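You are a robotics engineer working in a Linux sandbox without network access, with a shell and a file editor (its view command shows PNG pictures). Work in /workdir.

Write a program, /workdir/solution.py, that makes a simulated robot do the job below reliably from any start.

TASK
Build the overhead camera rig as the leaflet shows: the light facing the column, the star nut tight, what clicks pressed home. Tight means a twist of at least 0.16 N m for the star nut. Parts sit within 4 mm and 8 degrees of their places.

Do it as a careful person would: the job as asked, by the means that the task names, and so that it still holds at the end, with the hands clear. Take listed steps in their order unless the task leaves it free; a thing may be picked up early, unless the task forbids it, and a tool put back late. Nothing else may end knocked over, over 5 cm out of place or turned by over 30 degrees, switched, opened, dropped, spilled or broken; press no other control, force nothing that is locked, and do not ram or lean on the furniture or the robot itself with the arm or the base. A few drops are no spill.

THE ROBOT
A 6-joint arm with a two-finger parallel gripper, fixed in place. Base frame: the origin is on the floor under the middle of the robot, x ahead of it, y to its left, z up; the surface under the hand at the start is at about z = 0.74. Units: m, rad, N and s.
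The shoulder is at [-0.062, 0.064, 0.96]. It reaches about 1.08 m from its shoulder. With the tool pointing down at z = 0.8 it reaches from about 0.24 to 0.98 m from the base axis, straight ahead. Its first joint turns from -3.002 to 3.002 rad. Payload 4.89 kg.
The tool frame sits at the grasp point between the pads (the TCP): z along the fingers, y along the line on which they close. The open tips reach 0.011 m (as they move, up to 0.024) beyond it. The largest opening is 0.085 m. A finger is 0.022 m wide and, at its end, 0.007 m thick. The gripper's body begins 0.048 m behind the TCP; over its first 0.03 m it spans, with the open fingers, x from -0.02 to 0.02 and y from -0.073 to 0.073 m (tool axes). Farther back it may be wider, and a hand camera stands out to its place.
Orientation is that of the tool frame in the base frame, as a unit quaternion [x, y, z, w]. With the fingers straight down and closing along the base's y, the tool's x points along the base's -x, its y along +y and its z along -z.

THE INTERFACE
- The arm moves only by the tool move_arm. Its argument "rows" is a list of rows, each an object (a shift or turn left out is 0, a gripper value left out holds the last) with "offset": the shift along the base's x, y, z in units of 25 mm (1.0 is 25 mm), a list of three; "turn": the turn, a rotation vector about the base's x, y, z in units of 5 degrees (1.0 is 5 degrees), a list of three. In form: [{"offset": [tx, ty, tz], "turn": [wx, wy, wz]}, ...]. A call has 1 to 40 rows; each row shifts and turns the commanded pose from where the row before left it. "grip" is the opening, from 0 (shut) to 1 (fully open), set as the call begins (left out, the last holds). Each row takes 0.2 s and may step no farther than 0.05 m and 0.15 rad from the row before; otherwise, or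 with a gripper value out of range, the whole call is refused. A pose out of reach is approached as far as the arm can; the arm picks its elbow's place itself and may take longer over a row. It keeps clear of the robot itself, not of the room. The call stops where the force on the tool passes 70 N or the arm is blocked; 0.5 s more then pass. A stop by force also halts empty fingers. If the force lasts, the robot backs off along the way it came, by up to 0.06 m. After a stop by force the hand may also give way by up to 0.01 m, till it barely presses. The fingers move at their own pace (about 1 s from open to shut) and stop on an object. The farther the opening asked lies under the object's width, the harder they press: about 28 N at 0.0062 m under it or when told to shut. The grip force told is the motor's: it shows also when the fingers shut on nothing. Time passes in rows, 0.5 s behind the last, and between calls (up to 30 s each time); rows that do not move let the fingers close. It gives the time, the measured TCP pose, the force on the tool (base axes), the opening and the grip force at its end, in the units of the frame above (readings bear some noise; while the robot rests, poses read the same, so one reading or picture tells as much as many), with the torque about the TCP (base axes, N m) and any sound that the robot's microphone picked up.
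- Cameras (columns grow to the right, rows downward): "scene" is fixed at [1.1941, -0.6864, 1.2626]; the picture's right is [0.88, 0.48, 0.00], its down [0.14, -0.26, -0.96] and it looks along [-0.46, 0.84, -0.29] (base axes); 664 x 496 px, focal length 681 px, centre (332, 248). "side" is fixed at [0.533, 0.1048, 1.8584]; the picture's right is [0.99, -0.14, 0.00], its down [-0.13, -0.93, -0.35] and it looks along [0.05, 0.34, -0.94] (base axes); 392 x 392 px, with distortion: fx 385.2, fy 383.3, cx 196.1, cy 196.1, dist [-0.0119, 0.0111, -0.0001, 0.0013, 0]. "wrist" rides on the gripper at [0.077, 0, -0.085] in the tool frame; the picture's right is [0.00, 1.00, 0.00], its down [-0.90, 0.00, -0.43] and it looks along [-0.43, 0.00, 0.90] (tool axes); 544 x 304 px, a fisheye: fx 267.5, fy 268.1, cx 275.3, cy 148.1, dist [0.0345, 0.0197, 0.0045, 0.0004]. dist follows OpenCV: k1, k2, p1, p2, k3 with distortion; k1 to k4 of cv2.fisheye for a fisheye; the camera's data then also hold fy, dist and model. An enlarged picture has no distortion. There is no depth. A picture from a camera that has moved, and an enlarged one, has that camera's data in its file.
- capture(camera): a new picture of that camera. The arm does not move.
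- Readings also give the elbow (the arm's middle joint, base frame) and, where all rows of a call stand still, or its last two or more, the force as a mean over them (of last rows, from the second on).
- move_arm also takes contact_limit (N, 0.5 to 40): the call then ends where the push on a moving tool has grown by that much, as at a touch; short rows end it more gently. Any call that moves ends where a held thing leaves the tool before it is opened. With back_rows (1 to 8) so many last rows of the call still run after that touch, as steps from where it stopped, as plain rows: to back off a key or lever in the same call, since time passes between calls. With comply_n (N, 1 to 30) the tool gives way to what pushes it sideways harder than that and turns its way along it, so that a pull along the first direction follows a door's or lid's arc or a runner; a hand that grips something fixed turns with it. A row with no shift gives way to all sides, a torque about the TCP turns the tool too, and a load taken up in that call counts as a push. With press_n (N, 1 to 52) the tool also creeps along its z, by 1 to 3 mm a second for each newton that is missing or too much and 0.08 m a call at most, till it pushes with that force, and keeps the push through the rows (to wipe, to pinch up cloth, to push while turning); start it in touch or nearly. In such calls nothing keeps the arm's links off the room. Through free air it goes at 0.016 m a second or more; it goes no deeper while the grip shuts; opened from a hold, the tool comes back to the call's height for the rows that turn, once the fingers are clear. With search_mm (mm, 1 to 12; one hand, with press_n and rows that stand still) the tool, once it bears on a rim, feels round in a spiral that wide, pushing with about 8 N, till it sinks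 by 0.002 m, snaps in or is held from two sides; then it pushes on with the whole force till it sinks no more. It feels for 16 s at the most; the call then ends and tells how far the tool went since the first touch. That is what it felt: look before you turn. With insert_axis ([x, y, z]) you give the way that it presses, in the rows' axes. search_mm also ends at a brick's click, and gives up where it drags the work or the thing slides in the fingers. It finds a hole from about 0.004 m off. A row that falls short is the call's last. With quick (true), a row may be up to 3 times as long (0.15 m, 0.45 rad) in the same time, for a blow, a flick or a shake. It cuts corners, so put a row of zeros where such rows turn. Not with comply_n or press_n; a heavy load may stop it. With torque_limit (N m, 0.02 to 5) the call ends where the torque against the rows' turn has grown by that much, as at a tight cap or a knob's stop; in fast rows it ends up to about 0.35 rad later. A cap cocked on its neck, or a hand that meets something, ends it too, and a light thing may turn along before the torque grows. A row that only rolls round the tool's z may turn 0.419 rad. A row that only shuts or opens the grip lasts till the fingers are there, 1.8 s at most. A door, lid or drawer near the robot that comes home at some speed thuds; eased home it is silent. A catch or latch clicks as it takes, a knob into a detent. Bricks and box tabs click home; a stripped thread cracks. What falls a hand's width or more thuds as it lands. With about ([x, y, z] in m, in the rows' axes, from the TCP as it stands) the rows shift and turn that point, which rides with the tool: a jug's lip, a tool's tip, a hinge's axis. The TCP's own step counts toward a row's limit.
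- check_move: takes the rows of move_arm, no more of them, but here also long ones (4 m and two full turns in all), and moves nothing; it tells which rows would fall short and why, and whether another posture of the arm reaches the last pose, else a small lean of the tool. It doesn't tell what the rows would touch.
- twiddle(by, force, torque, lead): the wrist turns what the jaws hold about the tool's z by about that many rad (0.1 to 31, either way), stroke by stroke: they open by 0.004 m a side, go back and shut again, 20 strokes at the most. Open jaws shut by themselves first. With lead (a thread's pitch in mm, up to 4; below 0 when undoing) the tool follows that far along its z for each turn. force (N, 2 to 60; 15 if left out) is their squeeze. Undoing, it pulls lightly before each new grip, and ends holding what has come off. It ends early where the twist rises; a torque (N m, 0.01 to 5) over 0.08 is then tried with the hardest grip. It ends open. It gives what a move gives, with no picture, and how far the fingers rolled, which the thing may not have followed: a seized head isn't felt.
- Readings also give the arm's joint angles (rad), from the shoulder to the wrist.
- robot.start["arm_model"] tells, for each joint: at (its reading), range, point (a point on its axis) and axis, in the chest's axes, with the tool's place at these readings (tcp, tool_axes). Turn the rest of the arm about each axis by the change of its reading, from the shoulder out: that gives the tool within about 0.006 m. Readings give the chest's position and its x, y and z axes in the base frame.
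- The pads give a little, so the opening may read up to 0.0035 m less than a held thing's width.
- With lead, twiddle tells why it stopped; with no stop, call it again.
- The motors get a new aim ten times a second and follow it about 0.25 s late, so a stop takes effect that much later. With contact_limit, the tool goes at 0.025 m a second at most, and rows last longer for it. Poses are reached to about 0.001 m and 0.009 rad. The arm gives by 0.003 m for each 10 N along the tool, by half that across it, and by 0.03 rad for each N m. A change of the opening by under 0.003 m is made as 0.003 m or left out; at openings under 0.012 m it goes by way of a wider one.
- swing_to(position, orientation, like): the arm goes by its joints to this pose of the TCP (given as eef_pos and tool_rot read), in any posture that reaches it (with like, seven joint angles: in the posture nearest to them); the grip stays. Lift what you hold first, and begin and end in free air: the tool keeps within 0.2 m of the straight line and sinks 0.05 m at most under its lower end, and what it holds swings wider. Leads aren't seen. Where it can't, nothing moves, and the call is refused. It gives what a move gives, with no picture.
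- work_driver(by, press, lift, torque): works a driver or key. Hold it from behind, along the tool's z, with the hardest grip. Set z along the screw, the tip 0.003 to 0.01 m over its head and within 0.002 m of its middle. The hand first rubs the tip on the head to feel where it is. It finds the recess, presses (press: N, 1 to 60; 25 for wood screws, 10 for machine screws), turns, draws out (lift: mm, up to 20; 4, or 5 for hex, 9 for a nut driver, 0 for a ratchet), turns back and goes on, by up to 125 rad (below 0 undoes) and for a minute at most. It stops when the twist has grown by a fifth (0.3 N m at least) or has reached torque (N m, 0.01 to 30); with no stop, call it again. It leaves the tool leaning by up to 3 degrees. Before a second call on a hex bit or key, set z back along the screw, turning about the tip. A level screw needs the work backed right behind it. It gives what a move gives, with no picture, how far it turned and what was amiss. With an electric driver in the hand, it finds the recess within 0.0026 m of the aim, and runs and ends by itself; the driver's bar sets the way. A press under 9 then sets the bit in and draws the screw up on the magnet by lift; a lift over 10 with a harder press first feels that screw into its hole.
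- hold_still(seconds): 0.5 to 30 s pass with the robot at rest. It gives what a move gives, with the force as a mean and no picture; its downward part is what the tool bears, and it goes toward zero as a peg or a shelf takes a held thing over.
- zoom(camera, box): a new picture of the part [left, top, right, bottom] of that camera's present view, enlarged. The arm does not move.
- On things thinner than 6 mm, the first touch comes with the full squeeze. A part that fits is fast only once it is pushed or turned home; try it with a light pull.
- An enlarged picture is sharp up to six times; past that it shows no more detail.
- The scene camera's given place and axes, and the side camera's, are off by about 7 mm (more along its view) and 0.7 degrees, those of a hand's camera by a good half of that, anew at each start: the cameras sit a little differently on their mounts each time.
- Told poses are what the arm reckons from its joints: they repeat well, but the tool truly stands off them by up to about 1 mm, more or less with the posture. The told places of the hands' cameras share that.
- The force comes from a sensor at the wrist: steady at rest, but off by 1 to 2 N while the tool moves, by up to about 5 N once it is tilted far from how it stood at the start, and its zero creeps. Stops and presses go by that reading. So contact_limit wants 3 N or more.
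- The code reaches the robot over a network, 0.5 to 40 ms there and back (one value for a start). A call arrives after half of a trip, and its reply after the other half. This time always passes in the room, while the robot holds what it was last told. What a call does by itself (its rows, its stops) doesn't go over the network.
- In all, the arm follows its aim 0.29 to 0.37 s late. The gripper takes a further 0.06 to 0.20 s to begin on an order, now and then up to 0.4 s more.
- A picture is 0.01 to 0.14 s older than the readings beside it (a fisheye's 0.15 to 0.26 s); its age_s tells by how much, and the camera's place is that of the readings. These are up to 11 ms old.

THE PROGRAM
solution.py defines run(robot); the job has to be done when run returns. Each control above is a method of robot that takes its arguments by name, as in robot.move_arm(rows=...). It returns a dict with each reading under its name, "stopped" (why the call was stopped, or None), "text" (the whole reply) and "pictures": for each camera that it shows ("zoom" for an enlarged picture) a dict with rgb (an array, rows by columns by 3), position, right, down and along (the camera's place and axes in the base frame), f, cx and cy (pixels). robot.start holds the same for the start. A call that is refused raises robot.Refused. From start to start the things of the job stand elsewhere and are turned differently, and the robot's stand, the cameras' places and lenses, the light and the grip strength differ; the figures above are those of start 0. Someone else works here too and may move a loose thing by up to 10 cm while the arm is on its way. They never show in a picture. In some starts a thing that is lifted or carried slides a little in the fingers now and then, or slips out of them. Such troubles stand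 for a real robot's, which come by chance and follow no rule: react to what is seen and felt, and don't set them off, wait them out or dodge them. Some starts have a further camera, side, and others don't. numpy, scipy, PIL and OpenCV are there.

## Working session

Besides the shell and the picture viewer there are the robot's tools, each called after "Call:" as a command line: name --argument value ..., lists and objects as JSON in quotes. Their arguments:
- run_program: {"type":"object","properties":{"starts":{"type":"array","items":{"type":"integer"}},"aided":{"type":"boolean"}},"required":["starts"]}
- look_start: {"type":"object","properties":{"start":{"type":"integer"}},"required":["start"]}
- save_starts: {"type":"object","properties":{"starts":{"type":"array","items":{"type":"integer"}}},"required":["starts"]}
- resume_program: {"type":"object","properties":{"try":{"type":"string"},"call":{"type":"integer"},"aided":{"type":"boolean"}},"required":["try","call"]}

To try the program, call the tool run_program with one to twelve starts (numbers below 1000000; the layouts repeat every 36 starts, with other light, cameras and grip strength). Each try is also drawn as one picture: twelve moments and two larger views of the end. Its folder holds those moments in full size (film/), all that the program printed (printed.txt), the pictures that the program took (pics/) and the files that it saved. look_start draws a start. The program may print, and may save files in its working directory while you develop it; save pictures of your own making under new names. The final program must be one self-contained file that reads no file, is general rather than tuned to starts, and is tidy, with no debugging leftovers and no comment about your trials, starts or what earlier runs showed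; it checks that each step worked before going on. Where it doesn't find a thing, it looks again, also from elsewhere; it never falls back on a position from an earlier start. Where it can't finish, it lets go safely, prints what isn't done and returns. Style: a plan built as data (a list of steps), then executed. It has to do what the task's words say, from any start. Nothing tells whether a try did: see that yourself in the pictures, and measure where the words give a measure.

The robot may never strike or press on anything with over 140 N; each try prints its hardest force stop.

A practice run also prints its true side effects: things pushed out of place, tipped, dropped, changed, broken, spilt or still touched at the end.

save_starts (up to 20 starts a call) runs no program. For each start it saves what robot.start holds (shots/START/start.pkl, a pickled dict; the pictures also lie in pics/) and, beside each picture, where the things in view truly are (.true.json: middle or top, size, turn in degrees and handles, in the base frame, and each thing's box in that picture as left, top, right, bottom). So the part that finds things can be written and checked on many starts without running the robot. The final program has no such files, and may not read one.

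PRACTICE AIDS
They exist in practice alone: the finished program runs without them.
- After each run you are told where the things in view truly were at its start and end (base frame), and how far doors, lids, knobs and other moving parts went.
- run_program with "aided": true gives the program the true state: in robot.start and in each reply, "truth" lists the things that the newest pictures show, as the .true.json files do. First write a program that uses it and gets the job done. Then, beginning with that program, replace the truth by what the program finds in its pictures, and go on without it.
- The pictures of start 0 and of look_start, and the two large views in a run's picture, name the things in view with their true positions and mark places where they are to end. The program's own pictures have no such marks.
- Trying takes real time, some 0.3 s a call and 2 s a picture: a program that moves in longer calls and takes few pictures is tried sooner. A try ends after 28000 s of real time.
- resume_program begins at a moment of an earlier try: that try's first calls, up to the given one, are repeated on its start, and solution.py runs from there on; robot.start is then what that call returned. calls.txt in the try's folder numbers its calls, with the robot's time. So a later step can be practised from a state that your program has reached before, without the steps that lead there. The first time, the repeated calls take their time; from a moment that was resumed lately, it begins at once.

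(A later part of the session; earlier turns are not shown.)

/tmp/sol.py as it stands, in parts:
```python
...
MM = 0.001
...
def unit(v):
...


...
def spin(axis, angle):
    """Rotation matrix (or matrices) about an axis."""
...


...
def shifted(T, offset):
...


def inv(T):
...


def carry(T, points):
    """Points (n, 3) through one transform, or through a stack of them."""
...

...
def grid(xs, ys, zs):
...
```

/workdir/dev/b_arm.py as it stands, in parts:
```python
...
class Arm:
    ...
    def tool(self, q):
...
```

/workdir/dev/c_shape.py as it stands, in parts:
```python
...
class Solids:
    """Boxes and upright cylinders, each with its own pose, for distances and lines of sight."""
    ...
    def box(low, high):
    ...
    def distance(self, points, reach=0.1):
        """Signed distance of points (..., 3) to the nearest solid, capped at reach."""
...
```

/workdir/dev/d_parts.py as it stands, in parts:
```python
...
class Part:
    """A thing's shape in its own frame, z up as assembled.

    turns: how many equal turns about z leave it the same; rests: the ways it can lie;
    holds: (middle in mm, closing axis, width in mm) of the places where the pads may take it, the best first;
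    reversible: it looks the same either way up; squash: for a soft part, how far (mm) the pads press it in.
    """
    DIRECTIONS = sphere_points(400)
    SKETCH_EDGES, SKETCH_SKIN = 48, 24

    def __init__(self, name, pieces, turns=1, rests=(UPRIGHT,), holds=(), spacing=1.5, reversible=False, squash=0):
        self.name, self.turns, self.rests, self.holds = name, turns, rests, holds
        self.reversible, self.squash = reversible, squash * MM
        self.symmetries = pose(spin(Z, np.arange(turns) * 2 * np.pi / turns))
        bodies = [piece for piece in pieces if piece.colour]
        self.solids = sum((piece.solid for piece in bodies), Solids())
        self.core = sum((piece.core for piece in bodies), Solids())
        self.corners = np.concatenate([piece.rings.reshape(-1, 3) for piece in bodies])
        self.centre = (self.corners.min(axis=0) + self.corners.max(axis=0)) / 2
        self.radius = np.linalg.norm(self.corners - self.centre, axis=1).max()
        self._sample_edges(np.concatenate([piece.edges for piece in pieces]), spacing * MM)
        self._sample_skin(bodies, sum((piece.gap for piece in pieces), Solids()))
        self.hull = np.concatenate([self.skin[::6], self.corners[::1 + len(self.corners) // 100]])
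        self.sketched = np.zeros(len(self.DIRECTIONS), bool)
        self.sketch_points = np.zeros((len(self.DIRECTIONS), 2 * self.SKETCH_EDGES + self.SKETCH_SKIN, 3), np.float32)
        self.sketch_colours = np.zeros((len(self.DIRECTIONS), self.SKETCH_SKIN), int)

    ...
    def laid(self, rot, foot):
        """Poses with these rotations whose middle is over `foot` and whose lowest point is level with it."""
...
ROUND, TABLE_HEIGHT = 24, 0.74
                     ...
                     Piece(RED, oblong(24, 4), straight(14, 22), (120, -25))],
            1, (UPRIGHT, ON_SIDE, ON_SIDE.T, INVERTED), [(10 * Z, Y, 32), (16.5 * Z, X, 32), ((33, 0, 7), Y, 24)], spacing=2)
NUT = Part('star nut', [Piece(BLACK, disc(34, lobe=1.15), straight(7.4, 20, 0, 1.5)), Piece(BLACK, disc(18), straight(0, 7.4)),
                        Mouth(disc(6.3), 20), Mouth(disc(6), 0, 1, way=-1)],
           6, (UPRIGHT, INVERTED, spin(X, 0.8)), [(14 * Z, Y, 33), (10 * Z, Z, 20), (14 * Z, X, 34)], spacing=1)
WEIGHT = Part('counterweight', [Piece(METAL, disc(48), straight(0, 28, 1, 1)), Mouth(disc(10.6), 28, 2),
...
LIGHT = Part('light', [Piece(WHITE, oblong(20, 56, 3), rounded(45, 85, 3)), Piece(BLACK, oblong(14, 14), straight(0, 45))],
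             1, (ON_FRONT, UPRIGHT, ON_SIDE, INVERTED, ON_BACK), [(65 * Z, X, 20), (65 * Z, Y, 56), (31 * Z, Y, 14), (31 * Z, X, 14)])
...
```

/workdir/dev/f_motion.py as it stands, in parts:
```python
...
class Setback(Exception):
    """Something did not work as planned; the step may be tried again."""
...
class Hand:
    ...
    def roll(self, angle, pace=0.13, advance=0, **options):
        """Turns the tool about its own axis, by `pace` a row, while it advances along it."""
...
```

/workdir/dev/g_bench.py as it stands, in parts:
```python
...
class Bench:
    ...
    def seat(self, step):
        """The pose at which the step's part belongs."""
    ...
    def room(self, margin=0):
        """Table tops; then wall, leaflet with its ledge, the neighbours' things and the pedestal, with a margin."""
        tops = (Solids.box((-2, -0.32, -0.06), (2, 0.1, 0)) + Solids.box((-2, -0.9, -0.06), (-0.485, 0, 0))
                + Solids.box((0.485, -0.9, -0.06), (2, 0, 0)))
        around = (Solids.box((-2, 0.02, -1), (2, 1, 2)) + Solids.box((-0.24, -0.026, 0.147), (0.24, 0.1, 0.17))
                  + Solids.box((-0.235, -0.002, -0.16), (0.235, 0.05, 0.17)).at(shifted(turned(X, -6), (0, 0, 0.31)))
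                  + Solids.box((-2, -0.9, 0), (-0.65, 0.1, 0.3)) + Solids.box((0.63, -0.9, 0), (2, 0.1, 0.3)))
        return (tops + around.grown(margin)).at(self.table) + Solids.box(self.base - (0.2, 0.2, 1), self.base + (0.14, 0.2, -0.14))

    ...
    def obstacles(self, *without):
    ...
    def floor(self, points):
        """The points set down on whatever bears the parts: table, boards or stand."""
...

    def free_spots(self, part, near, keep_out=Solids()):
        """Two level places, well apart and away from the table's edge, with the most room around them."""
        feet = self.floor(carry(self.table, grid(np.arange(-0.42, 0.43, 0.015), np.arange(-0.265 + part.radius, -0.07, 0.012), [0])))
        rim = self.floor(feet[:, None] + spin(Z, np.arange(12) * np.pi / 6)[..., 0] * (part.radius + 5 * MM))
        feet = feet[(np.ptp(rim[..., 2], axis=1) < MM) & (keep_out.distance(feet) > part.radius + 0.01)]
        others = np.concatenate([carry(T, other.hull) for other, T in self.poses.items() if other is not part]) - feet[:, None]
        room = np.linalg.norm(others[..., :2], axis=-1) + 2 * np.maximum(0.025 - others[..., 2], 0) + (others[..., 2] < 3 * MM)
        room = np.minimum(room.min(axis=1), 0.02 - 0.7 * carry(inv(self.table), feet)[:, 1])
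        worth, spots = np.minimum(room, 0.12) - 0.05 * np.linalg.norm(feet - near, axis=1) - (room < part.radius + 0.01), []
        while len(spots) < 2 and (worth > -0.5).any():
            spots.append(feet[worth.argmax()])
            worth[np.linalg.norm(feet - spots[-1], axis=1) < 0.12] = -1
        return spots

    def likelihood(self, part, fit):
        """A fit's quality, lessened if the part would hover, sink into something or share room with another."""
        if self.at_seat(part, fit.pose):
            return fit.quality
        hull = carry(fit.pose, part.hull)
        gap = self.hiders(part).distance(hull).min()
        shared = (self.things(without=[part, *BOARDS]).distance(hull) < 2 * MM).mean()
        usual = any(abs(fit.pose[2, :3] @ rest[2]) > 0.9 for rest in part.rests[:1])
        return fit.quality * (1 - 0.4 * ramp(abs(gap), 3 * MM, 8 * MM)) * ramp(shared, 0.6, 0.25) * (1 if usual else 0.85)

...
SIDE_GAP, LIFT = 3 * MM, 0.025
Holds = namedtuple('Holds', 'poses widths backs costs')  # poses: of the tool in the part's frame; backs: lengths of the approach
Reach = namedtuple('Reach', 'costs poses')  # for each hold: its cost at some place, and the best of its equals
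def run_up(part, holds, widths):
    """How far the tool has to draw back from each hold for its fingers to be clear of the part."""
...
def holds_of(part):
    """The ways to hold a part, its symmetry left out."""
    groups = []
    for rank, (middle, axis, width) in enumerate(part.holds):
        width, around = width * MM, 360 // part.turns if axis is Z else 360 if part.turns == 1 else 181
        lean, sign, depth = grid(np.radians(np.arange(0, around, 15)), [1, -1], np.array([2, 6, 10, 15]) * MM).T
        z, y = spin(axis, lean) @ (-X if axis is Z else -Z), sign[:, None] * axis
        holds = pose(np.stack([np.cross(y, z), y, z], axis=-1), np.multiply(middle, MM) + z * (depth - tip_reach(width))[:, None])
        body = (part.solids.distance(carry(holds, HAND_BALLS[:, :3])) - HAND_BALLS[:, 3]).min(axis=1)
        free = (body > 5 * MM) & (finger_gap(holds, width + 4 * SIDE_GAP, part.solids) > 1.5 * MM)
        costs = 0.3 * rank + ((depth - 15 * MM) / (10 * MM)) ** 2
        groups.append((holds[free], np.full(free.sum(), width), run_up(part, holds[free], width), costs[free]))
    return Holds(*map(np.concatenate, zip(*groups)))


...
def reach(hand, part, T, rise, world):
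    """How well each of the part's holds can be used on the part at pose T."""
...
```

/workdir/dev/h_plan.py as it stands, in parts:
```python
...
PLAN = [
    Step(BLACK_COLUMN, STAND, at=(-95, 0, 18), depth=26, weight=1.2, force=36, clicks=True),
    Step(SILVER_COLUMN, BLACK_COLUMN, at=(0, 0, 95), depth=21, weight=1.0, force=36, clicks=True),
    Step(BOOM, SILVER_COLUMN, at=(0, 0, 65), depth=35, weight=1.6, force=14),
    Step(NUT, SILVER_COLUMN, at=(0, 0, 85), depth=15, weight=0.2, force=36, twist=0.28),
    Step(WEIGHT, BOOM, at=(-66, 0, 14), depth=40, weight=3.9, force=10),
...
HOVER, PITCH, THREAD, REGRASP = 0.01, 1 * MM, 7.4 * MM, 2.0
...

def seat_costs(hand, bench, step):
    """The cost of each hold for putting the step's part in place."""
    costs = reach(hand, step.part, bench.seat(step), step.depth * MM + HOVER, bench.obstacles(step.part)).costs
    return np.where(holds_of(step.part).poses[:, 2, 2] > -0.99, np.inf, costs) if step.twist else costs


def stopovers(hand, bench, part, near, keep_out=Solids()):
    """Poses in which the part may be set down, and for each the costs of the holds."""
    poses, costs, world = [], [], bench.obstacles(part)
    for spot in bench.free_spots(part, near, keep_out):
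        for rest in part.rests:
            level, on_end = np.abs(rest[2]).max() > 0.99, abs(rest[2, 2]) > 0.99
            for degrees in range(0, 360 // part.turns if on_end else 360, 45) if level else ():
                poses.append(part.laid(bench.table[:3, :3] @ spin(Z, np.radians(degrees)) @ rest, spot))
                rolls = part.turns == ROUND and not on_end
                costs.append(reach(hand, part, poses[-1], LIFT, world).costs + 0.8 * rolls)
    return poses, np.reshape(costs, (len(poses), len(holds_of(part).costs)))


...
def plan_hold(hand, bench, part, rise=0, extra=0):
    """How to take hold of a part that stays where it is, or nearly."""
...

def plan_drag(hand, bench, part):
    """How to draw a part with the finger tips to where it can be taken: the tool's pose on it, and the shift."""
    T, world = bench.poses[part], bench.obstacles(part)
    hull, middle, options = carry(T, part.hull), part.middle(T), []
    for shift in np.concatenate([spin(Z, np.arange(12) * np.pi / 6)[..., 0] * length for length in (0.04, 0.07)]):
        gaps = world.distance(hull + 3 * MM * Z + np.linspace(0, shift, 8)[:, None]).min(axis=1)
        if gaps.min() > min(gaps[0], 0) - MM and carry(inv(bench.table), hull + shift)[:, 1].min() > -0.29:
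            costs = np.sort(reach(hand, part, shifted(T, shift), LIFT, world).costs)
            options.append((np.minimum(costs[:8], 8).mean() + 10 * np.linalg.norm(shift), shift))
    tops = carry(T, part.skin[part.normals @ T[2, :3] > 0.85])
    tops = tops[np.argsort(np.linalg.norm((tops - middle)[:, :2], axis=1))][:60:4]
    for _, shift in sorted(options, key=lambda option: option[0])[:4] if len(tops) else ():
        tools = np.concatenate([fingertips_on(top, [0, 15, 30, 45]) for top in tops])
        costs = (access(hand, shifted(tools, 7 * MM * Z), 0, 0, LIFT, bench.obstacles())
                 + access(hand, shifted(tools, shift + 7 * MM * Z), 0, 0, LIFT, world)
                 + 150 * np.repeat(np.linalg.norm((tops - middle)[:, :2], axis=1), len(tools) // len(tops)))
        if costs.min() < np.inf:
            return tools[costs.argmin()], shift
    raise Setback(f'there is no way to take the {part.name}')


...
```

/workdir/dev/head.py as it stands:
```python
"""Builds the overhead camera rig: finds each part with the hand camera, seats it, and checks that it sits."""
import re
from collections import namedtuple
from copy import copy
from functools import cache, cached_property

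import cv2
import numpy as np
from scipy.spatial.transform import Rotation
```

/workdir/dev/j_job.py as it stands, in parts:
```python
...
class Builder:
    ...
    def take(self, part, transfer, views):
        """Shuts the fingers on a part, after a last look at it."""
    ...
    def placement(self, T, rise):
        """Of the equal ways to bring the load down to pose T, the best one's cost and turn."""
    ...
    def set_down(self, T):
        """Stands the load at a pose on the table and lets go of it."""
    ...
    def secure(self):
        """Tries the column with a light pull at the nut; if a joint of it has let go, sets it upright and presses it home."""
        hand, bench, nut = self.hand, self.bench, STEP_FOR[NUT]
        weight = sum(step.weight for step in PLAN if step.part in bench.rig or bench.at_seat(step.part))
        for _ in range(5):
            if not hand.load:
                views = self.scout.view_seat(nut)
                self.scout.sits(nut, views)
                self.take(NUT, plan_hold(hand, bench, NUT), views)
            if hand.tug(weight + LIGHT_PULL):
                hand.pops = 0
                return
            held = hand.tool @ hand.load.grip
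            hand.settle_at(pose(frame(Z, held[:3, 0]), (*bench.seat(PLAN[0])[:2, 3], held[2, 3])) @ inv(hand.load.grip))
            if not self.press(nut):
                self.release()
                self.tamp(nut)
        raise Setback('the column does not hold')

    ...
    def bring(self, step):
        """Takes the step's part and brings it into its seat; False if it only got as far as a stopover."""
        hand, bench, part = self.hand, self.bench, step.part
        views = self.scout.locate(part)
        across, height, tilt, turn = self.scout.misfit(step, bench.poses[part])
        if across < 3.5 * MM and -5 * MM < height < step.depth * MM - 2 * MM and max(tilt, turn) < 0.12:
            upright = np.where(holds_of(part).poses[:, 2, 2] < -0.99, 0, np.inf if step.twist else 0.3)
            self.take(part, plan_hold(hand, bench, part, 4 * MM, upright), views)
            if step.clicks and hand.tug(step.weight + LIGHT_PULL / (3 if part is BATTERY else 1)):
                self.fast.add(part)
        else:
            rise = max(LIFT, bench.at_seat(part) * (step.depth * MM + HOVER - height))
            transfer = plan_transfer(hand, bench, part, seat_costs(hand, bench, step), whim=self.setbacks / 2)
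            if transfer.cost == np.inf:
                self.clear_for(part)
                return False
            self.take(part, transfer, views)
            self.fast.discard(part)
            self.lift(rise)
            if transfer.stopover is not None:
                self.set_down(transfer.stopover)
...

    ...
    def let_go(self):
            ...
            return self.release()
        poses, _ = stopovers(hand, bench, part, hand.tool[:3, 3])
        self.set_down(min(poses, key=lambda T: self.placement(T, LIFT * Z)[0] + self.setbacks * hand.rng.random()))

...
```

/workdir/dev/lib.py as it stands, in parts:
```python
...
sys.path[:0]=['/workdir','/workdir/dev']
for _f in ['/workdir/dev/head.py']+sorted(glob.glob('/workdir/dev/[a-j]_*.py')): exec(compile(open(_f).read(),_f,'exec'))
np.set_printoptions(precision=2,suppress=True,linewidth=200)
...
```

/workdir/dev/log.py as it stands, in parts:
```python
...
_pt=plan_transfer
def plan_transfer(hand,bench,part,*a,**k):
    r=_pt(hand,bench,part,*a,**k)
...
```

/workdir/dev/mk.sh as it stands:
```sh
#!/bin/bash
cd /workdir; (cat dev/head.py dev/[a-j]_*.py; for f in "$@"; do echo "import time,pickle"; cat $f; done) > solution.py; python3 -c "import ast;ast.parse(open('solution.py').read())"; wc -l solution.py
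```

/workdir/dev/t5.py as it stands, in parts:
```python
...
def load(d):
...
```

```bash
cd /workdir; cat > dev/ed.py <<'EOF'
def sub(f,a,b,n=1):
    s=open(f).read(); assert s.count(a)>=1,(f,a); assert n!=1 or s.count(a)==1,(f,a,s.count(a)); open(f,'w').write(s.replace(a,b))
def between(f,a,b,new):
    s=open(f).read();i=s.index(a);j=s.index(b,i) if b else len(s);open(f,'w').write(s[:i]+new+s[j:])
A,B,C,D,E,F,G,H,I,J,L=['/workdir/dev/'+x+'.py' for x in('a_geo','b_arm','c_shape','d_parts','e_vision','f_motion','g_bench','h_plan','i_eyes','j_job','log')]
EOF
cd dev; python3 - <<'EOF'
from ed import *
sub(G,"Solids.box((-2, 0.02, -1), (2, 1, 2))","Solids.box((-2, 0.027, -1), (2, 1, 2))")
sub(D,"""the pads may take it, the best first;
""","""the pads may take it, the best first;
    spares: more of them, good enough to move it but not to seat it;
""")
sub(D,"holds=(), spacing=1.5, reversible=False, squash=0):\n        self.name, self.turns, self.rests, self.holds = name, turns, rests, holds","holds=(), spares=(), spacing=1.5, reversible=False, squash=0):\n        self.name, self.turns, self.rests, self.holds, self.spares = name, turns, rests, holds, spares")
sub(D,"[(10 * Z, Y, 32), (16.5 * Z, X, 32), ((33, 0, 7), Y, 24)], spacing=2)","[(10 * Z, Y, 32), ((33, 0, 7), Y, 24)],\n            [((-66, 0, 40), X, 10)] + [((57, 0, 22), axis, 8) for axis in (X, unit(X + Y), unit(X - Y), Y)], spacing=2)")
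sub(D,"(10 * Z, Z, 20), (14 * Z, X, 34)], spacing=1)","(10 * Z, Z, 20)], [(14 * Z, X, 34)], spacing=1)")
sub(G,"'poses widths backs costs')  # poses: of the tool in the part's frame; backs: lengths of the approach","'poses widths backs costs firm')  # poses: of the tool in the part's frame; backs: lengths of approach")
sub(G,"enumerate(part.holds):","enumerate([*part.holds, *part.spares]):")
sub(G,"""        costs = 0.3 * rank + ((depth - 15 * MM) / (10 * MM)) ** 2
        groups.append((holds[free], np.full(free.sum(), width), run_up(part, holds[free], width), costs[free]))""","""        firm = np.full(len(holds), rank < len(part.holds))
        costs = np.where(firm, 0.3 * rank, 2) + ((depth - 15 * MM) / (10 * MM)) ** 2
        groups.append([column[free] for column in (holds, np.full(len(holds), width), run_up(part, holds, width), costs, firm)])""")
between(H,"def seat_costs(","def stopovers",'''def seat_costs(hand, bench, step):
    """The cost of each hold for putting the step's part in place; what is screwed on has to be held along its axis."""
    holds = holds_of(step.part)
    costs = reach(hand, step.part, bench.seat(step), step.depth * MM + HOVER, bench.obstacles(step.part)).costs
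    return np.where(holds.firm & ((holds.poses[:, 2, 2] < -0.99) | (not step.twist)), costs, np.inf)


''')
sub(H,"for length in (0.04, 0.07)]","for length in (0.04, 0.07, 0.11)]")
sub(H,"""            options.append((np.minimum(costs[:8], 8).mean() + 10 * np.linalg.norm(shift), shift))
""","""            if costs[0] < np.inf:
                options.append((np.minimum(costs[:8], 8).mean() + 15 * np.linalg.norm(shift), shift))
""")
sub(J,"""            upright = np.where(holds_of(part).poses[:, 2, 2] < -0.99, 0, np.inf if step.twist else 0.3)
            self.take(part, plan_hold(hand, bench, part, 4 * MM, upright), views)""","""            self.take(part, plan_regrip(hand, bench, step), views)""")
sub(J,"self.take(NUT, plan_hold(hand, bench, NUT), views)","self.take(NUT, plan_regrip(hand, bench, nut), views)")
sub(H,'''def seat_costs(hand, bench, step):
    """The cost of each hold for putting the step's part in place; what is screwed on has to be held along its axis."""
    holds = holds_of(step.part)
    costs = reach(hand, step.part, bench.seat(step), step.depth * MM + HOVER, bench.obstacles(step.part)).costs
    return np.where(holds.firm & ((holds.poses[:, 2, 2] < -0.99) | (not step.twist)), costs, np.inf)
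''','''def unfit(step):
    """Infinite for the holds with which the step cannot be done; what is screwed on has to be held along its axis."""
    holds = holds_of(step.part)
    return np.where(holds.firm & ((holds.poses[:, 2, 2] < -0.99) | (not step.twist)), 0, np.inf)


def seat_costs(hand, bench, step):
    """The cost of each hold for putting the step's part in place."""
    return unfit(step) + reach(hand, step.part, bench.seat(step), step.depth * MM + HOVER, bench.obstacles(step.part)).costs
''')
sub(H,'''def plan_drag(''','''def plan_regrip(hand, bench, step):
    """How to take hold of a part that is in its seat, to go on with its step."""
    return plan_hold(hand, bench, step.part, 4 * MM, unfit(step))


def plan_drag(''')
EOF
cd ..; python3 dev/t5.py runs/010_start{1,16} & python3 dev/t5.py runs/010_start{48,7,17}; wait
```

```text
1 shift [0. 0.] -14 [] bla 0.2 sil 0.2 boo inf DRAG[-39. -10.] lean45 inf DRAG[-28. -28.] lean30 inf DRAG[28. 28.] lean30 inf DRAG[-28. -28.] lean30 sta 0.7 cou 0.5 cam inf DRAG[ 68. -18.] lean45 4.1> 1.3 bat 1.9 mic 2.8 win 0.5 lig 3.8 11s
48 bla 0.2 sil 0.4 boo 1.8 sta 5.7> 0.9 cou 1.5 cam 0.7 bat 3.2 mic 9.9> 3.0 win 0.9 lig 18.3> 13.8> 8.0> 5.8 20s
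16 bla 0.1 sil 0.2 boo 1.5 sta inf DRAG[-39.  10.] lean45 8.4> 0.9 cou 0.9 cam 0.4 bat 1.8 mic 8.8> 2.8 win 3.6 lig inf DRAG[-39. -10.] lean15 15.7> 11.2> 4.8 20s
7 shift [  0. -60.] 0 [] bla 0.3 sil 0.2 boo 2.2 sta 7.0> 0.8 cou 1.6 cam 3.8> 1.3 bat 2.7 mic 3.4 win 0.2 lig 8.5> 4.2 18s
17 shift [  0. -30.] 0 [] bla 0.2 sil 0.4 boo 1.5 sta 0.9 cou 1.4 cam 3.2 bat 2.3 mic 4.0 win 1.6 lig 13.4> 8.3> 1.3 10s
```

```bash
cd /workdir/dev; python3 - <<'EOF'
from ed import *
between(G,"    def free_spots(","    def likelihood(",'''    def resting_places(self, part, near, keep_out):
        """For each way in which the part can lie: two level places, well apart, with the most room around them."""
        spots = grid(np.arange(-0.42, 0.43, 0.015), np.arange(-0.25, -0.07, 0.012), [0])
        feet, world = self.floor(carry(self.table, spots)), self.obstacles(part) + keep_out
        others = np.concatenate([carry(T, other.hull) for other, T in self.poses.items() if other is not part]) - feet[:, None]
        room = np.linalg.norm(others[..., :2], axis=-1) + 2 * np.maximum(0.025 - others[..., 2], 0) + (others[..., 2] < 3 * MM)
        merit = np.minimum(room.min(axis=1), np.minimum(0.02 - 0.7 * spots[:, 1], 0.12)) - 0.05 * np.linalg.norm(feet - near, axis=1)
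        for rest in (rest for rest in part.rests if np.abs(rest[2]).max() > 0.99):
            for degrees in range(0, 360 // part.turns if abs(rest[2, 2]) > 0.99 else 360, 45):
                T = part.laid(self.table[:3, :3] @ spin(Z, np.radians(degrees)) @ rest, np.zeros(3))
                hull = carry(T, part.hull[::4])
                support = self.floor(feet[:, None] + hull * min(1 + 8 * MM / part.radius, 0.09 / part.radius))
                clear = world.distance(feet[:, None] + hull + 8 * MM * Z, 0.01).min(axis=1) > 7 * MM
                inside = spots[:, 1] + (hull @ self.table[:3, 1]).min() > -0.275
                worth = np.where(clear & inside & (np.ptp(support[..., 2], axis=1) < MM), merit, -1)
                for _ in range(2):
                    if worth.max() > -1:
                        yield shifted(T, feet[worth.argmax()])
                        worth[np.linalg.norm(feet - feet[worth.argmax()], axis=1) < 0.12] = -1

''')
between(H,"def stopovers(","def plan_transfer",'''def stopovers(hand, bench, part, near, keep_out=Solids()):
    """Poses in which the part may be set down, and for each the costs of the holds; it should not be left to roll."""
    poses, world = list(bench.resting_places(part, near, keep_out)), bench.obstacles(part)
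    costs = [reach(hand, part, T, LIFT, world).costs + 0.8 * (part.turns == ROUND and abs(T[2, 2]) < 0.5) for T in poses]
    return poses, np.reshape(costs, (len(poses), len(holds_of(part).costs)))


''')
sub(J,"""        poses, _ = stopovers(hand, bench, part, hand.tool[:3, 3])
        self.set_down(min(poses, key=lambda T: self.placement(T, LIFT * Z)[0] + self.setbacks * hand.rng.random()))""","""        poses = list(bench.resting_places(part, hand.tool[:3, 3], Solids()))
        if not poses:
            raise Setback(f'there is no room to set the {part.name} down')
        self.set_down(min(poses, key=lambda T: self.placement(T, LIFT * Z)[0] + self.setbacks * hand.rng.random()))""")
EOF
cd ..; cat > dev/q.py <<'EOF'
from t5 import *
h=H()
b=load('runs/010_start16')
for step in PLAN:
    if step.part in (NUT,LIGHT):
        p=step.part;T=b.poses[p];print(p.name,[np.sort(reach(h,p,T,r,b.obstacles(p)).costs)[:3] for r in(0,.012,.025)],(inv(b.table)@T)[:3,:3].round(2).tolist())
    b.poses[step.part]=b.seat(step);b.rig.append(step.part)
EOF
python3 dev/t5.py runs/010_start{1,16} & python3 dev/q.py; wait
```

```text
star nut [array([3.35, 3.56, 3.67]), array([3.35, 3.56, 3.67]), array([3.35, 3.56, 3.67])] [[0.57, -0.82, 0.02], [0.61, 0.44, 0.66], [-0.55, -0.36, 0.75]]
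light [array([inf, inf, inf]), array([inf, inf, inf]), array([inf, inf, inf])] [[0.01, -0.24, -0.97], [0.01, 0.97, -0.24], [1.0, -0.01, 0.01]]
1 shift [0. 0.] -14 [] bla 0.2 sil 0.2 boo 7.7> 1.4 sta 0.7 cou 0.5 cam inf DRAG[ 68. -18.] lean45 4.1> 1.3 bat 1.9 mic 2.8 win 0.5 lig 3.8 16s
16 bla 0.1 sil 0.2 boo 1.5 sta inf DRAG[-39.  10.] lean45 8.4> 0.9 cou 0.9 cam 0.4 bat 1.8 mic 8.7> 2.8 win 3.6 lig inf DRAG[-39. -10.] lean15 14.5> 6.8> 4.7 24s
```

```bash
cd /workdir/dev; python3 - <<'EOF'
from ed import *
sub(G,"for rest in (rest for rest in part.rests if np.abs(rest[2]).max() > 0.99):","for rest in part.rests:")
sub(H,"0.8 * (part.turns == ROUND and abs(T[2, 2]) < 0.5)","0.8 * (part.turns > 4 and abs(T[2, 2]) < 0.99)")
EOF
cd ..; python3 dev/t5.py runs/010_start{16,2} & python3 dev/t5.py runs/010_start{13,5}; wait; dev/mk.sh dev/log.py
```

```text
13 bla 0.1 sil 0.2 boo 1.4 sta 4.2> 0.8 cou 0.4 cam 1.4 bat 2.2 mic 3.8 win 0.4 lig 10.9> 4.3> 1.0 14s
16 bla 0.1 sil 0.2 boo 1.5 sta 13.1> 4.2 cou 0.9 cam 0.4 bat 1.8 mic 8.7> 2.8 win 3.6 lig inf DRAG[-39. -10.] lean15 14.5> 6.8> 4.7 26s
5 shift [0. 0.] 14 [] bla 0.1 sil 0.2 boo 2.2 sta 5.8> 0.9 cou 0.9 cam 0.4 bat 1.8 mic 3.0 win 0.3 lig 11.1> 6.6> 1.0 15s
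2 bla 0.2 sil 0.5 boo 1.3 sta 4.7> 0.9 cou 1.4 cam 0.4 bat 1.8 mic 3.0 win 2.1 lig 15.3> 10.8> 5.4 17s
2285 solution.py
```

Call:
run_program --starts '[0,1,3,7,12,16]'

```text
start 0: the program ran to its end; ended at 1594 s after 1045 calls; force stops 0; side effects: none; picture: runs/033_start0/film.png
truly, at the start (base frame, m): slate stand middle [0.654, 0.507, 0.762], turned -53.0 degrees; red boom middle [0.347, 0.618, 0.775], turned -45.0 degrees; counterweight middle [0.413, 0.858, 0.759], turned -167.0 degrees; small camera middle [0.902, 0.201, 0.779], turned -141.0 degrees; black column middle [0.425, 0.766, 0.806], turned -45.0 degrees; silver column middle [0.496, 0.695, 0.798], turned -45.0 degrees; star nut middle [0.395, 0.73, 0.758], turned 91.0 degrees; battery pack middle [0.75, 0.294, 0.759], turned 9.0 degrees; microphone middle [0.696, 0.269, 0.754], turned 138.0 degrees; foam windscreen middle [0.863, 0.117, 0.768], turned -106.0 degrees; video light middle [0.752, 0.136, 0.75], turned -108.0 degrees; column board middle [0.404, 0.674, 0.748], turned -45.0 degrees; gas cartridge middle [-0.042, 0.759, 0.774], turned -45.0 degrees; cartridge rest middle [-0.04, 0.762, 0.748], turned -45.0 degrees
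truly, at the end (base frame, m): slate stand middle [0.625, 0.475, 0.762], turned -42.0 degrees; red boom middle [0.581, 0.516, 0.945], turned -41.0 degrees; counterweight middle [0.507, 0.581, 0.948], turned 93.0 degrees; small camera middle [0.645, 0.46, 0.937], turned 138.0 degrees; black column middle [0.555, 0.539, 0.816], turned -41.0 degrees; silver column middle [0.555, 0.539, 0.904], turned -41.0 degrees; star nut middle [0.555, 0.539, 0.949], turned 85.0 degrees; battery pack middle [0.646, 0.459, 0.975], turned -41.0 degrees; microphone middle [0.599, 0.501, 0.961], turned -145.0 degrees; foam windscreen middle [0.599, 0.5, 0.993], turned -70.0 degrees; video light middle [0.807, 0.199, 0.79], turned 0.0 degrees; leaflet middle [0.735, 0.573, 1.05], turned -45.0 degrees; camera board middle [0.872, 0.259, 0.748], turned -42.0 degrees
the fingers did not get hold of the light
the fingers did not get hold of the light
the fingers did not get hold of the light
the fingers did not get hold of the light
the fingers did not get hold of the light
the fingers did not get hold of the light
the fingers did not get hold of the light
the fingers did not get hold of the light
the fingers did not get hold of the light
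the fingers did not get hold of the light
the fingers did not get hold of the light
not done: light
cpu 176

start 1: the program ran to its end; ended at 1393 s after 961 calls; force stops 0; side effects: none; picture: runs/033_start1/film.png
truly, at the start (base frame, m): slate stand middle [0.686, 0.507, 0.762], turned -50.0 degrees; red boom middle [0.523, 0.852, 0.771], turned -50.0 degrees; counterweight middle [0.406, 0.599, 0.762], turned 92.0 degrees; small camera middle [0.938, 0.429, 0.762], turned -48.0 degrees; black column middle [0.449, 0.799, 0.806], turned -35.0 degrees; silver column middle [0.53, 0.741, 0.798], turned -35.0 degrees; star nut middle [0.605, 0.391, 0.75], turned -150.0 degrees; battery pack middle [0.886, 0.308, 0.759], turned 51.0 degrees; microphone middle [0.777, 0.182, 0.755], turned -135.0 degrees; foam windscreen middle [0.763, 0.293, 0.768], turned 59.0 degrees; video light middle [0.956, 0.227, 0.758], turned -29.0 degrees
truly, at the end (base frame, m): slate stand middle [0.695, 0.512, 0.762], turned -56.0 degrees; red boom middle [0.663, 0.564, 0.945], turned -54.0 degrees; counterweight middle [0.605, 0.644, 0.948], turned 83.0 degrees; small camera middle [0.712, 0.494, 0.937], turned -54.0 degrees; black column middle [0.643, 0.591, 0.816], turned -55.0 degrees; silver column middle [0.643, 0.591, 0.904], turned -55.0 degrees; star nut middle [0.643, 0.591, 0.949], turned -108.0 degrees; battery pack middle [0.713, 0.493, 0.975], turned 126.0 degrees; microphone middle [0.677, 0.544, 0.961], turned -174.0 degrees; foam windscreen middle [0.78, 0.603, 0.758], turned 41.0 degrees; video light middle [0.956, 0.226, 0.758], turned -28.0 degrees; column board middle [0.443, 0.705, 0.748], turned -35.0 degrees; gas cartridge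 middle [-0.007, 0.795, 0.774], turned -45.0 degrees
the arm was stopped on its way: the held thing left the tool; the commanded pose is now the measured one
the windscreen does not sit
there is no way to see the windscreen
there is no way to see the windscreen
there is no way to see the windscreen
there is no way to see the windscreen
there is no way to see the windscreen
there is no way to see the windscreen
there is no way to see the windscreen
there is no way to see the windscreen
there is no way to see the windscreen
there is no way to see the windscreen
not done: windscreen, light
cpu 154

start 3: the program ran to its end; ended at 2619 s after 1813 calls; force stops 0; side effects: none; picture: runs/033_start3/film.png
truly, at the start (base frame, m): slate stand middle [0.571, 0.489, 0.762], turned -41.0 degrees; red boom middle [0.231, 0.67, 0.775], turned -39.0 degrees; counterweight middle [0.394, 0.634, 0.762], turned -26.0 degrees; small camera middle [0.97, 0.172, 0.762], turned -135.0 degrees; black column middle [0.372, 0.769, 0.806], turned -47.0 degrees; silver column middle [0.44, 0.696, 0.798], turned -47.0 degrees; star nut middle [0.327, 0.791, 0.758], turned 71.0 degrees; battery pack middle [0.516, 0.334, 0.751], turned 129.0 degrees; microphone middle [0.735, 0.173, 0.759], turned 76.0 degrees; foam windscreen middle [0.851, 0.384, 0.76], turned 111.0 degrees; video light middle [0.651, 0.287, 0.758], turned 57.0 degrees; camera board middle [0.761, 0.246, 0.748], turned -45.0 degrees; leaflet middle [0.664, 0.573, 1.05], turned -45.0 degrees
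truly, at the end (base frame, m): slate stand middle [0.572, 0.489, 0.762], turned -41.0 degrees; red boom middle [0.535, 0.531, 0.945], turned -38.0 degrees; counterweight middle [0.457, 0.592, 0.951], turned -57.0 degrees; small camera middle [0.603, 0.479, 0.935], turned -37.0 degrees; black column middle [0.502, 0.551, 0.817], turned -41.0 degrees; silver column middle [0.506, 0.552, 0.905], turned -41.0 degrees; star nut middle [0.509, 0.552, 0.95], turned -32.0 degrees; battery pack middle [0.606, 0.479, 0.973], turned 142.0 degrees; microphone middle [0.555, 0.517, 0.961], turned -137.0 degrees; foam windscreen middle [0.556, 0.517, 0.992], turned 141.0 degrees; video light middle [0.651, 0.287, 0.758], turned 57.0 degrees; camera board middle [0.761, 0.246, 0.748], turned -45.0 degrees; lemon oil bottle middle [0.909, -0.128, 0.806], turned -45.0 degrees; chilli oil bottle middle [0.969, -0.068, 0.806], turned -45.0 degrees
the windscreen does not sit
the windscreen does not sit
the hand was stopped: stopped in row 6: the force on the tool changed by as much as was asked; the commanded pose now lies on the row's line, as far along as the tool got
the microphone is not in its place
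the microphone is not to be found
the microphone has moved
the microphone is not to be found
the microphone is not to be found
the microphone is not to be found
the microphone has moved
the microphone is not to be found
not done: microphone, windscreen, light
cpu 390

start 7: the program ran to its end; ended at 3553 s after 2720 calls; force stops 3, the hardest at 75 N; side effects: rig foam on the floor; picture: runs/033_start7/film.png
truly, at the start (base frame, m): slate stand middle [0.534, 0.553, 0.762], turned -127.0 degrees; red boom middle [0.184, 0.871, 0.772], turned -128.0 degrees; counterweight middle [0.454, 0.693, 0.754], turned -169.0 degrees; small camera middle [0.857, 0.194, 0.762], turned -16.0 degrees; black column middle [0.319, 0.872, 0.806], turned -45.0 degrees; silver column middle [0.39, 0.801, 0.798], turned -45.0 degrees; star nut middle [0.414, 0.865, 0.75], turned 123.0 degrees; battery pack middle [0.735, 0.371, 0.759], turned -39.0 degrees; microphone middle [0.674, 0.309, 0.759], turned -97.0 degrees; foam windscreen middle [0.899, 0.305, 0.76], turned 107.0 degrees; video light middle [0.756, 0.323, 0.758], turned 161.0 degrees; wooden post middle [0.768, -0.128, 0.768], turned -45.0 degrees; dome nut middle [0.814, -0.082, 0.758], turned -45.0 degrees; lemon oil bottle middle [0.874, -0.022, 0.806], turned -45.0 degrees; chilli oil bottle middle [0.934, 0.038, 0.806], turned -45.0 degrees; wooden post middle [0.824, -0.185, 0.768], turned -45.0 degrees
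truly, at the end (base frame, m): slate stand middle [0.507, 0.475, 0.761], turned -132.0 degrees; red boom middle [0.548, 0.519, 0.944], turned -132.0 degrees; counterweight middle [0.614, 0.593, 0.949], turned -101.0 degrees; small camera middle [0.489, 0.456, 0.936], turned -133.0 degrees; black column middle [0.571, 0.545, 0.816], turned -132.0 degrees; silver column middle [0.571, 0.544, 0.904], turned -42.0 degrees; star nut middle [0.57, 0.544, 0.949], turned 114.0 degrees; battery pack middle [0.488, 0.455, 0.974], turned 47.0 degrees; microphone middle [0.531, 0.501, 0.961], turned -142.0 degrees; foam windscreen middle [0.745, -0.176, 0.02], turned 59.0 degrees; video light middle [0.483, 0.368, 0.799], turned -132.0 degrees; camera board middle [0.731, 0.369, 0.748], turned -45.0 degrees; lemon oil bottle middle [0.874, -0.022, 0.806], turned -45.0 degrees; chilli oil bottle middle [0.934, 0.038, 0.806], turned -45.0 degrees; dome nut middle [0.814, -0.082, 0.758], turned -45.0 degrees
the arm was stopped on its way: the arm was blocked (hand on something outside); the commanded pose is now the measured one
the microphone does not sit
the microphone does not sit
the microphone does not sit
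the arm was stopped on its way: the force on the tool passed its limit at 75 N (the readings are from after the stop); the commanded pose is now the measured one
the boom is not in its place
the microphone has moved
the arm was stopped on its way: the force on the tool passed its limit at 70 N (the readings are from after the stop); the commanded pose is now the measured one
the arm was stopped on its way: the force on the tool passed its limit at 70 N (the readings are from after the stop); the commanded pose is now the measured one
the microphone did not click
the windscreen is not to be found
the windscreen is not to be found
the windscreen is not to be found
the windscreen is not to be found
the windscreen is not to be found
the windscreen is not to be found
the windscreen is not to be found
the windscreen is not to be found
the windscreen is not to be found
the windscreen is not to be found
the windscreen is not to be found
not done: windscreen
cpu 294

start 12: the program ran to its end; ended at 1371 s after 893 calls; force stops 0; side effects: none; picture: runs/033_start12/film.png
truly, at the start (base frame, m): slate stand middle [0.351, -0.512, 0.762], turned -130.0 degrees; red boom middle [0.476, -0.205, 0.775], turned -135.0 degrees; counterweight middle [0.693, -0.308, 0.754], turned -3.0 degrees; small camera middle [0.122, -0.618, 0.779], turned 87.0 degrees; black column middle [0.624, -0.283, 0.806], turned -135.0 degrees; silver column middle [0.554, -0.354, 0.798], turned -135.0 degrees; star nut middle [0.633, -0.394, 0.75], turned 59.0 degrees; battery pack middle [0.016, -0.669, 0.759], turned 26.0 degrees; microphone middle [0.139, -0.835, 0.759], turned 67.0 degrees; foam windscreen middle [0.025, -0.81, 0.768], turned 148.0 degrees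; video light middle [0.107, -0.772, 0.758], turned 158.0 degrees; column board middle [0.533, -0.262, 0.748], turned -135.0 degrees; gas cartridge middle [0.618, 0.184, 0.774], turned -135.0 degrees; cartridge rest middle [0.621, 0.181, 0.748], turned -135.0 degrees
truly, at the end (base frame, m): slate stand middle [0.351, -0.512, 0.762], turned -130.0 degrees; red boom middle [0.39, -0.465, 0.945], turned -131.0 degrees; counterweight middle [0.455, -0.391, 0.948], turned -101.0 degrees; small camera middle [0.334, -0.53, 0.937], turned -131.0 degrees; black column middle [0.413, -0.44, 0.816], turned -130.0 degrees; silver column middle [0.413, -0.44, 0.904], turned -131.0 degrees; star nut middle [0.413, -0.44, 0.949], turned -1.0 degrees; battery pack middle [0.333, -0.53, 0.975], turned 49.0 degrees; microphone middle [0.374, -0.483, 0.961], turned 127.0 degrees; foam windscreen middle [0.458, -0.566, 0.758], turned -124.0 degrees; video light middle [0.107, -0.772, 0.758], turned 169.0 degrees; camera board middle [0.097, -0.735, 0.748], turned -136.0 degrees; leaflet middle [0.432, -0.593, 1.05], turned -135.0 degrees
the counterweight did not find its way in
the windscreen does not sit
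the windscreen does not sit
there is no way to see the windscreen
there is no way to see the windscreen
there is no way to see the windscreen
there is no way to see the windscreen
there is no way to see the windscreen
there is no way to see the windscreen
there is no way to see the windscreen
there is no way to see the windscreen
there is no way to see the windscreen
not done: windscreen, light
cpu 135

start 16: the program ran to its end; ended at 1690 s after 1127 calls; force stops 0; side effects: none; picture: runs/033_start16/film.png
truly, at the start (base frame, m): slate stand middle [0.545, 0.444, 0.762], turned -45.0 degrees; red boom middle [0.239, 0.599, 0.775], turned -45.0 degrees; counterweight middle [0.365, 0.415, 0.754], turned 69.0 degrees; small camera middle [0.741, 0.269, 0.779], turned -32.0 degrees; black column middle [0.317, 0.747, 0.806], turned -45.0 degrees; silver column middle [0.387, 0.677, 0.798], turned -45.0 degrees; star nut middle [0.42, 0.72, 0.753], turned 5.0 degrees; battery pack middle [0.491, 0.294, 0.751], turned 117.0 degrees; microphone middle [0.797, 0.308, 0.759], turned 61.0 degrees; foam windscreen middle [0.845, 0.326, 0.76], turned -129.0 degrees; video light middle [0.854, 0.255, 0.758], turned 29.0 degrees; gas cartridge middle [-0.148, 0.724, 0.774], turned -45.0 degrees; gas knob middle [-0.265, 0.607, 0.75], turned -45.0 degrees; cartridge rest middle [-0.146, 0.727, 0.748], turned -45.0 degrees; column board middle [0.296, 0.655, 0.748], turned -45.0 degrees
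truly, at the end (base frame, m): slate stand middle [0.545, 0.444, 0.762], turned -45.0 degrees; red boom middle [0.502, 0.488, 0.945], turned -43.0 degrees; counterweight middle [0.43, 0.556, 0.948], turned 118.0 degrees; small camera middle [0.565, 0.43, 0.937], turned -44.0 degrees; black column middle [0.477, 0.511, 0.816], turned -43.0 degrees; silver column middle [0.477, 0.511, 0.904], turned -43.0 degrees; star nut middle [0.477, 0.511, 0.949], turned -36.0 degrees; battery pack middle [0.566, 0.429, 0.974], turned 136.0 degrees; microphone middle [0.52, 0.472, 0.961], turned -150.0 degrees; foam windscreen middle [0.521, 0.471, 0.993], turned -103.0 degrees; video light middle [0.619, 0.21, 0.79], turned 0.0 degrees; camera board middle [0.725, 0.211, 0.748], turned -45.0 degrees; lemon oil bottle middle [0.874, -0.164, 0.806], turned -45.0 degrees; chilli oil bottle middle [0.934, -0.104, 0.806], turned -45.0 degrees
the arm was stopped on its way: the held thing left the tool; the commanded pose is now the measured one
the hand was stopped: stopped in row 6: the held thing left the tool; the commanded pose is now the measured one
the arm was stopped on its way: the held thing left the tool; the commanded pose is now the measured one
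the fingers did not get hold of the light
the fingers did not get hold of the light
the fingers did not get hold of the light
the fingers did not get hold of the light
the fingers did not get hold of the light
the fingers did not get hold of the light
the fingers did not get hold of the light
the fingers did not get hold of the light
the fingers did not get hold of the light
the fingers did not get hold of the light
the fingers did not get hold of the light
not done: light
cpu 215
```

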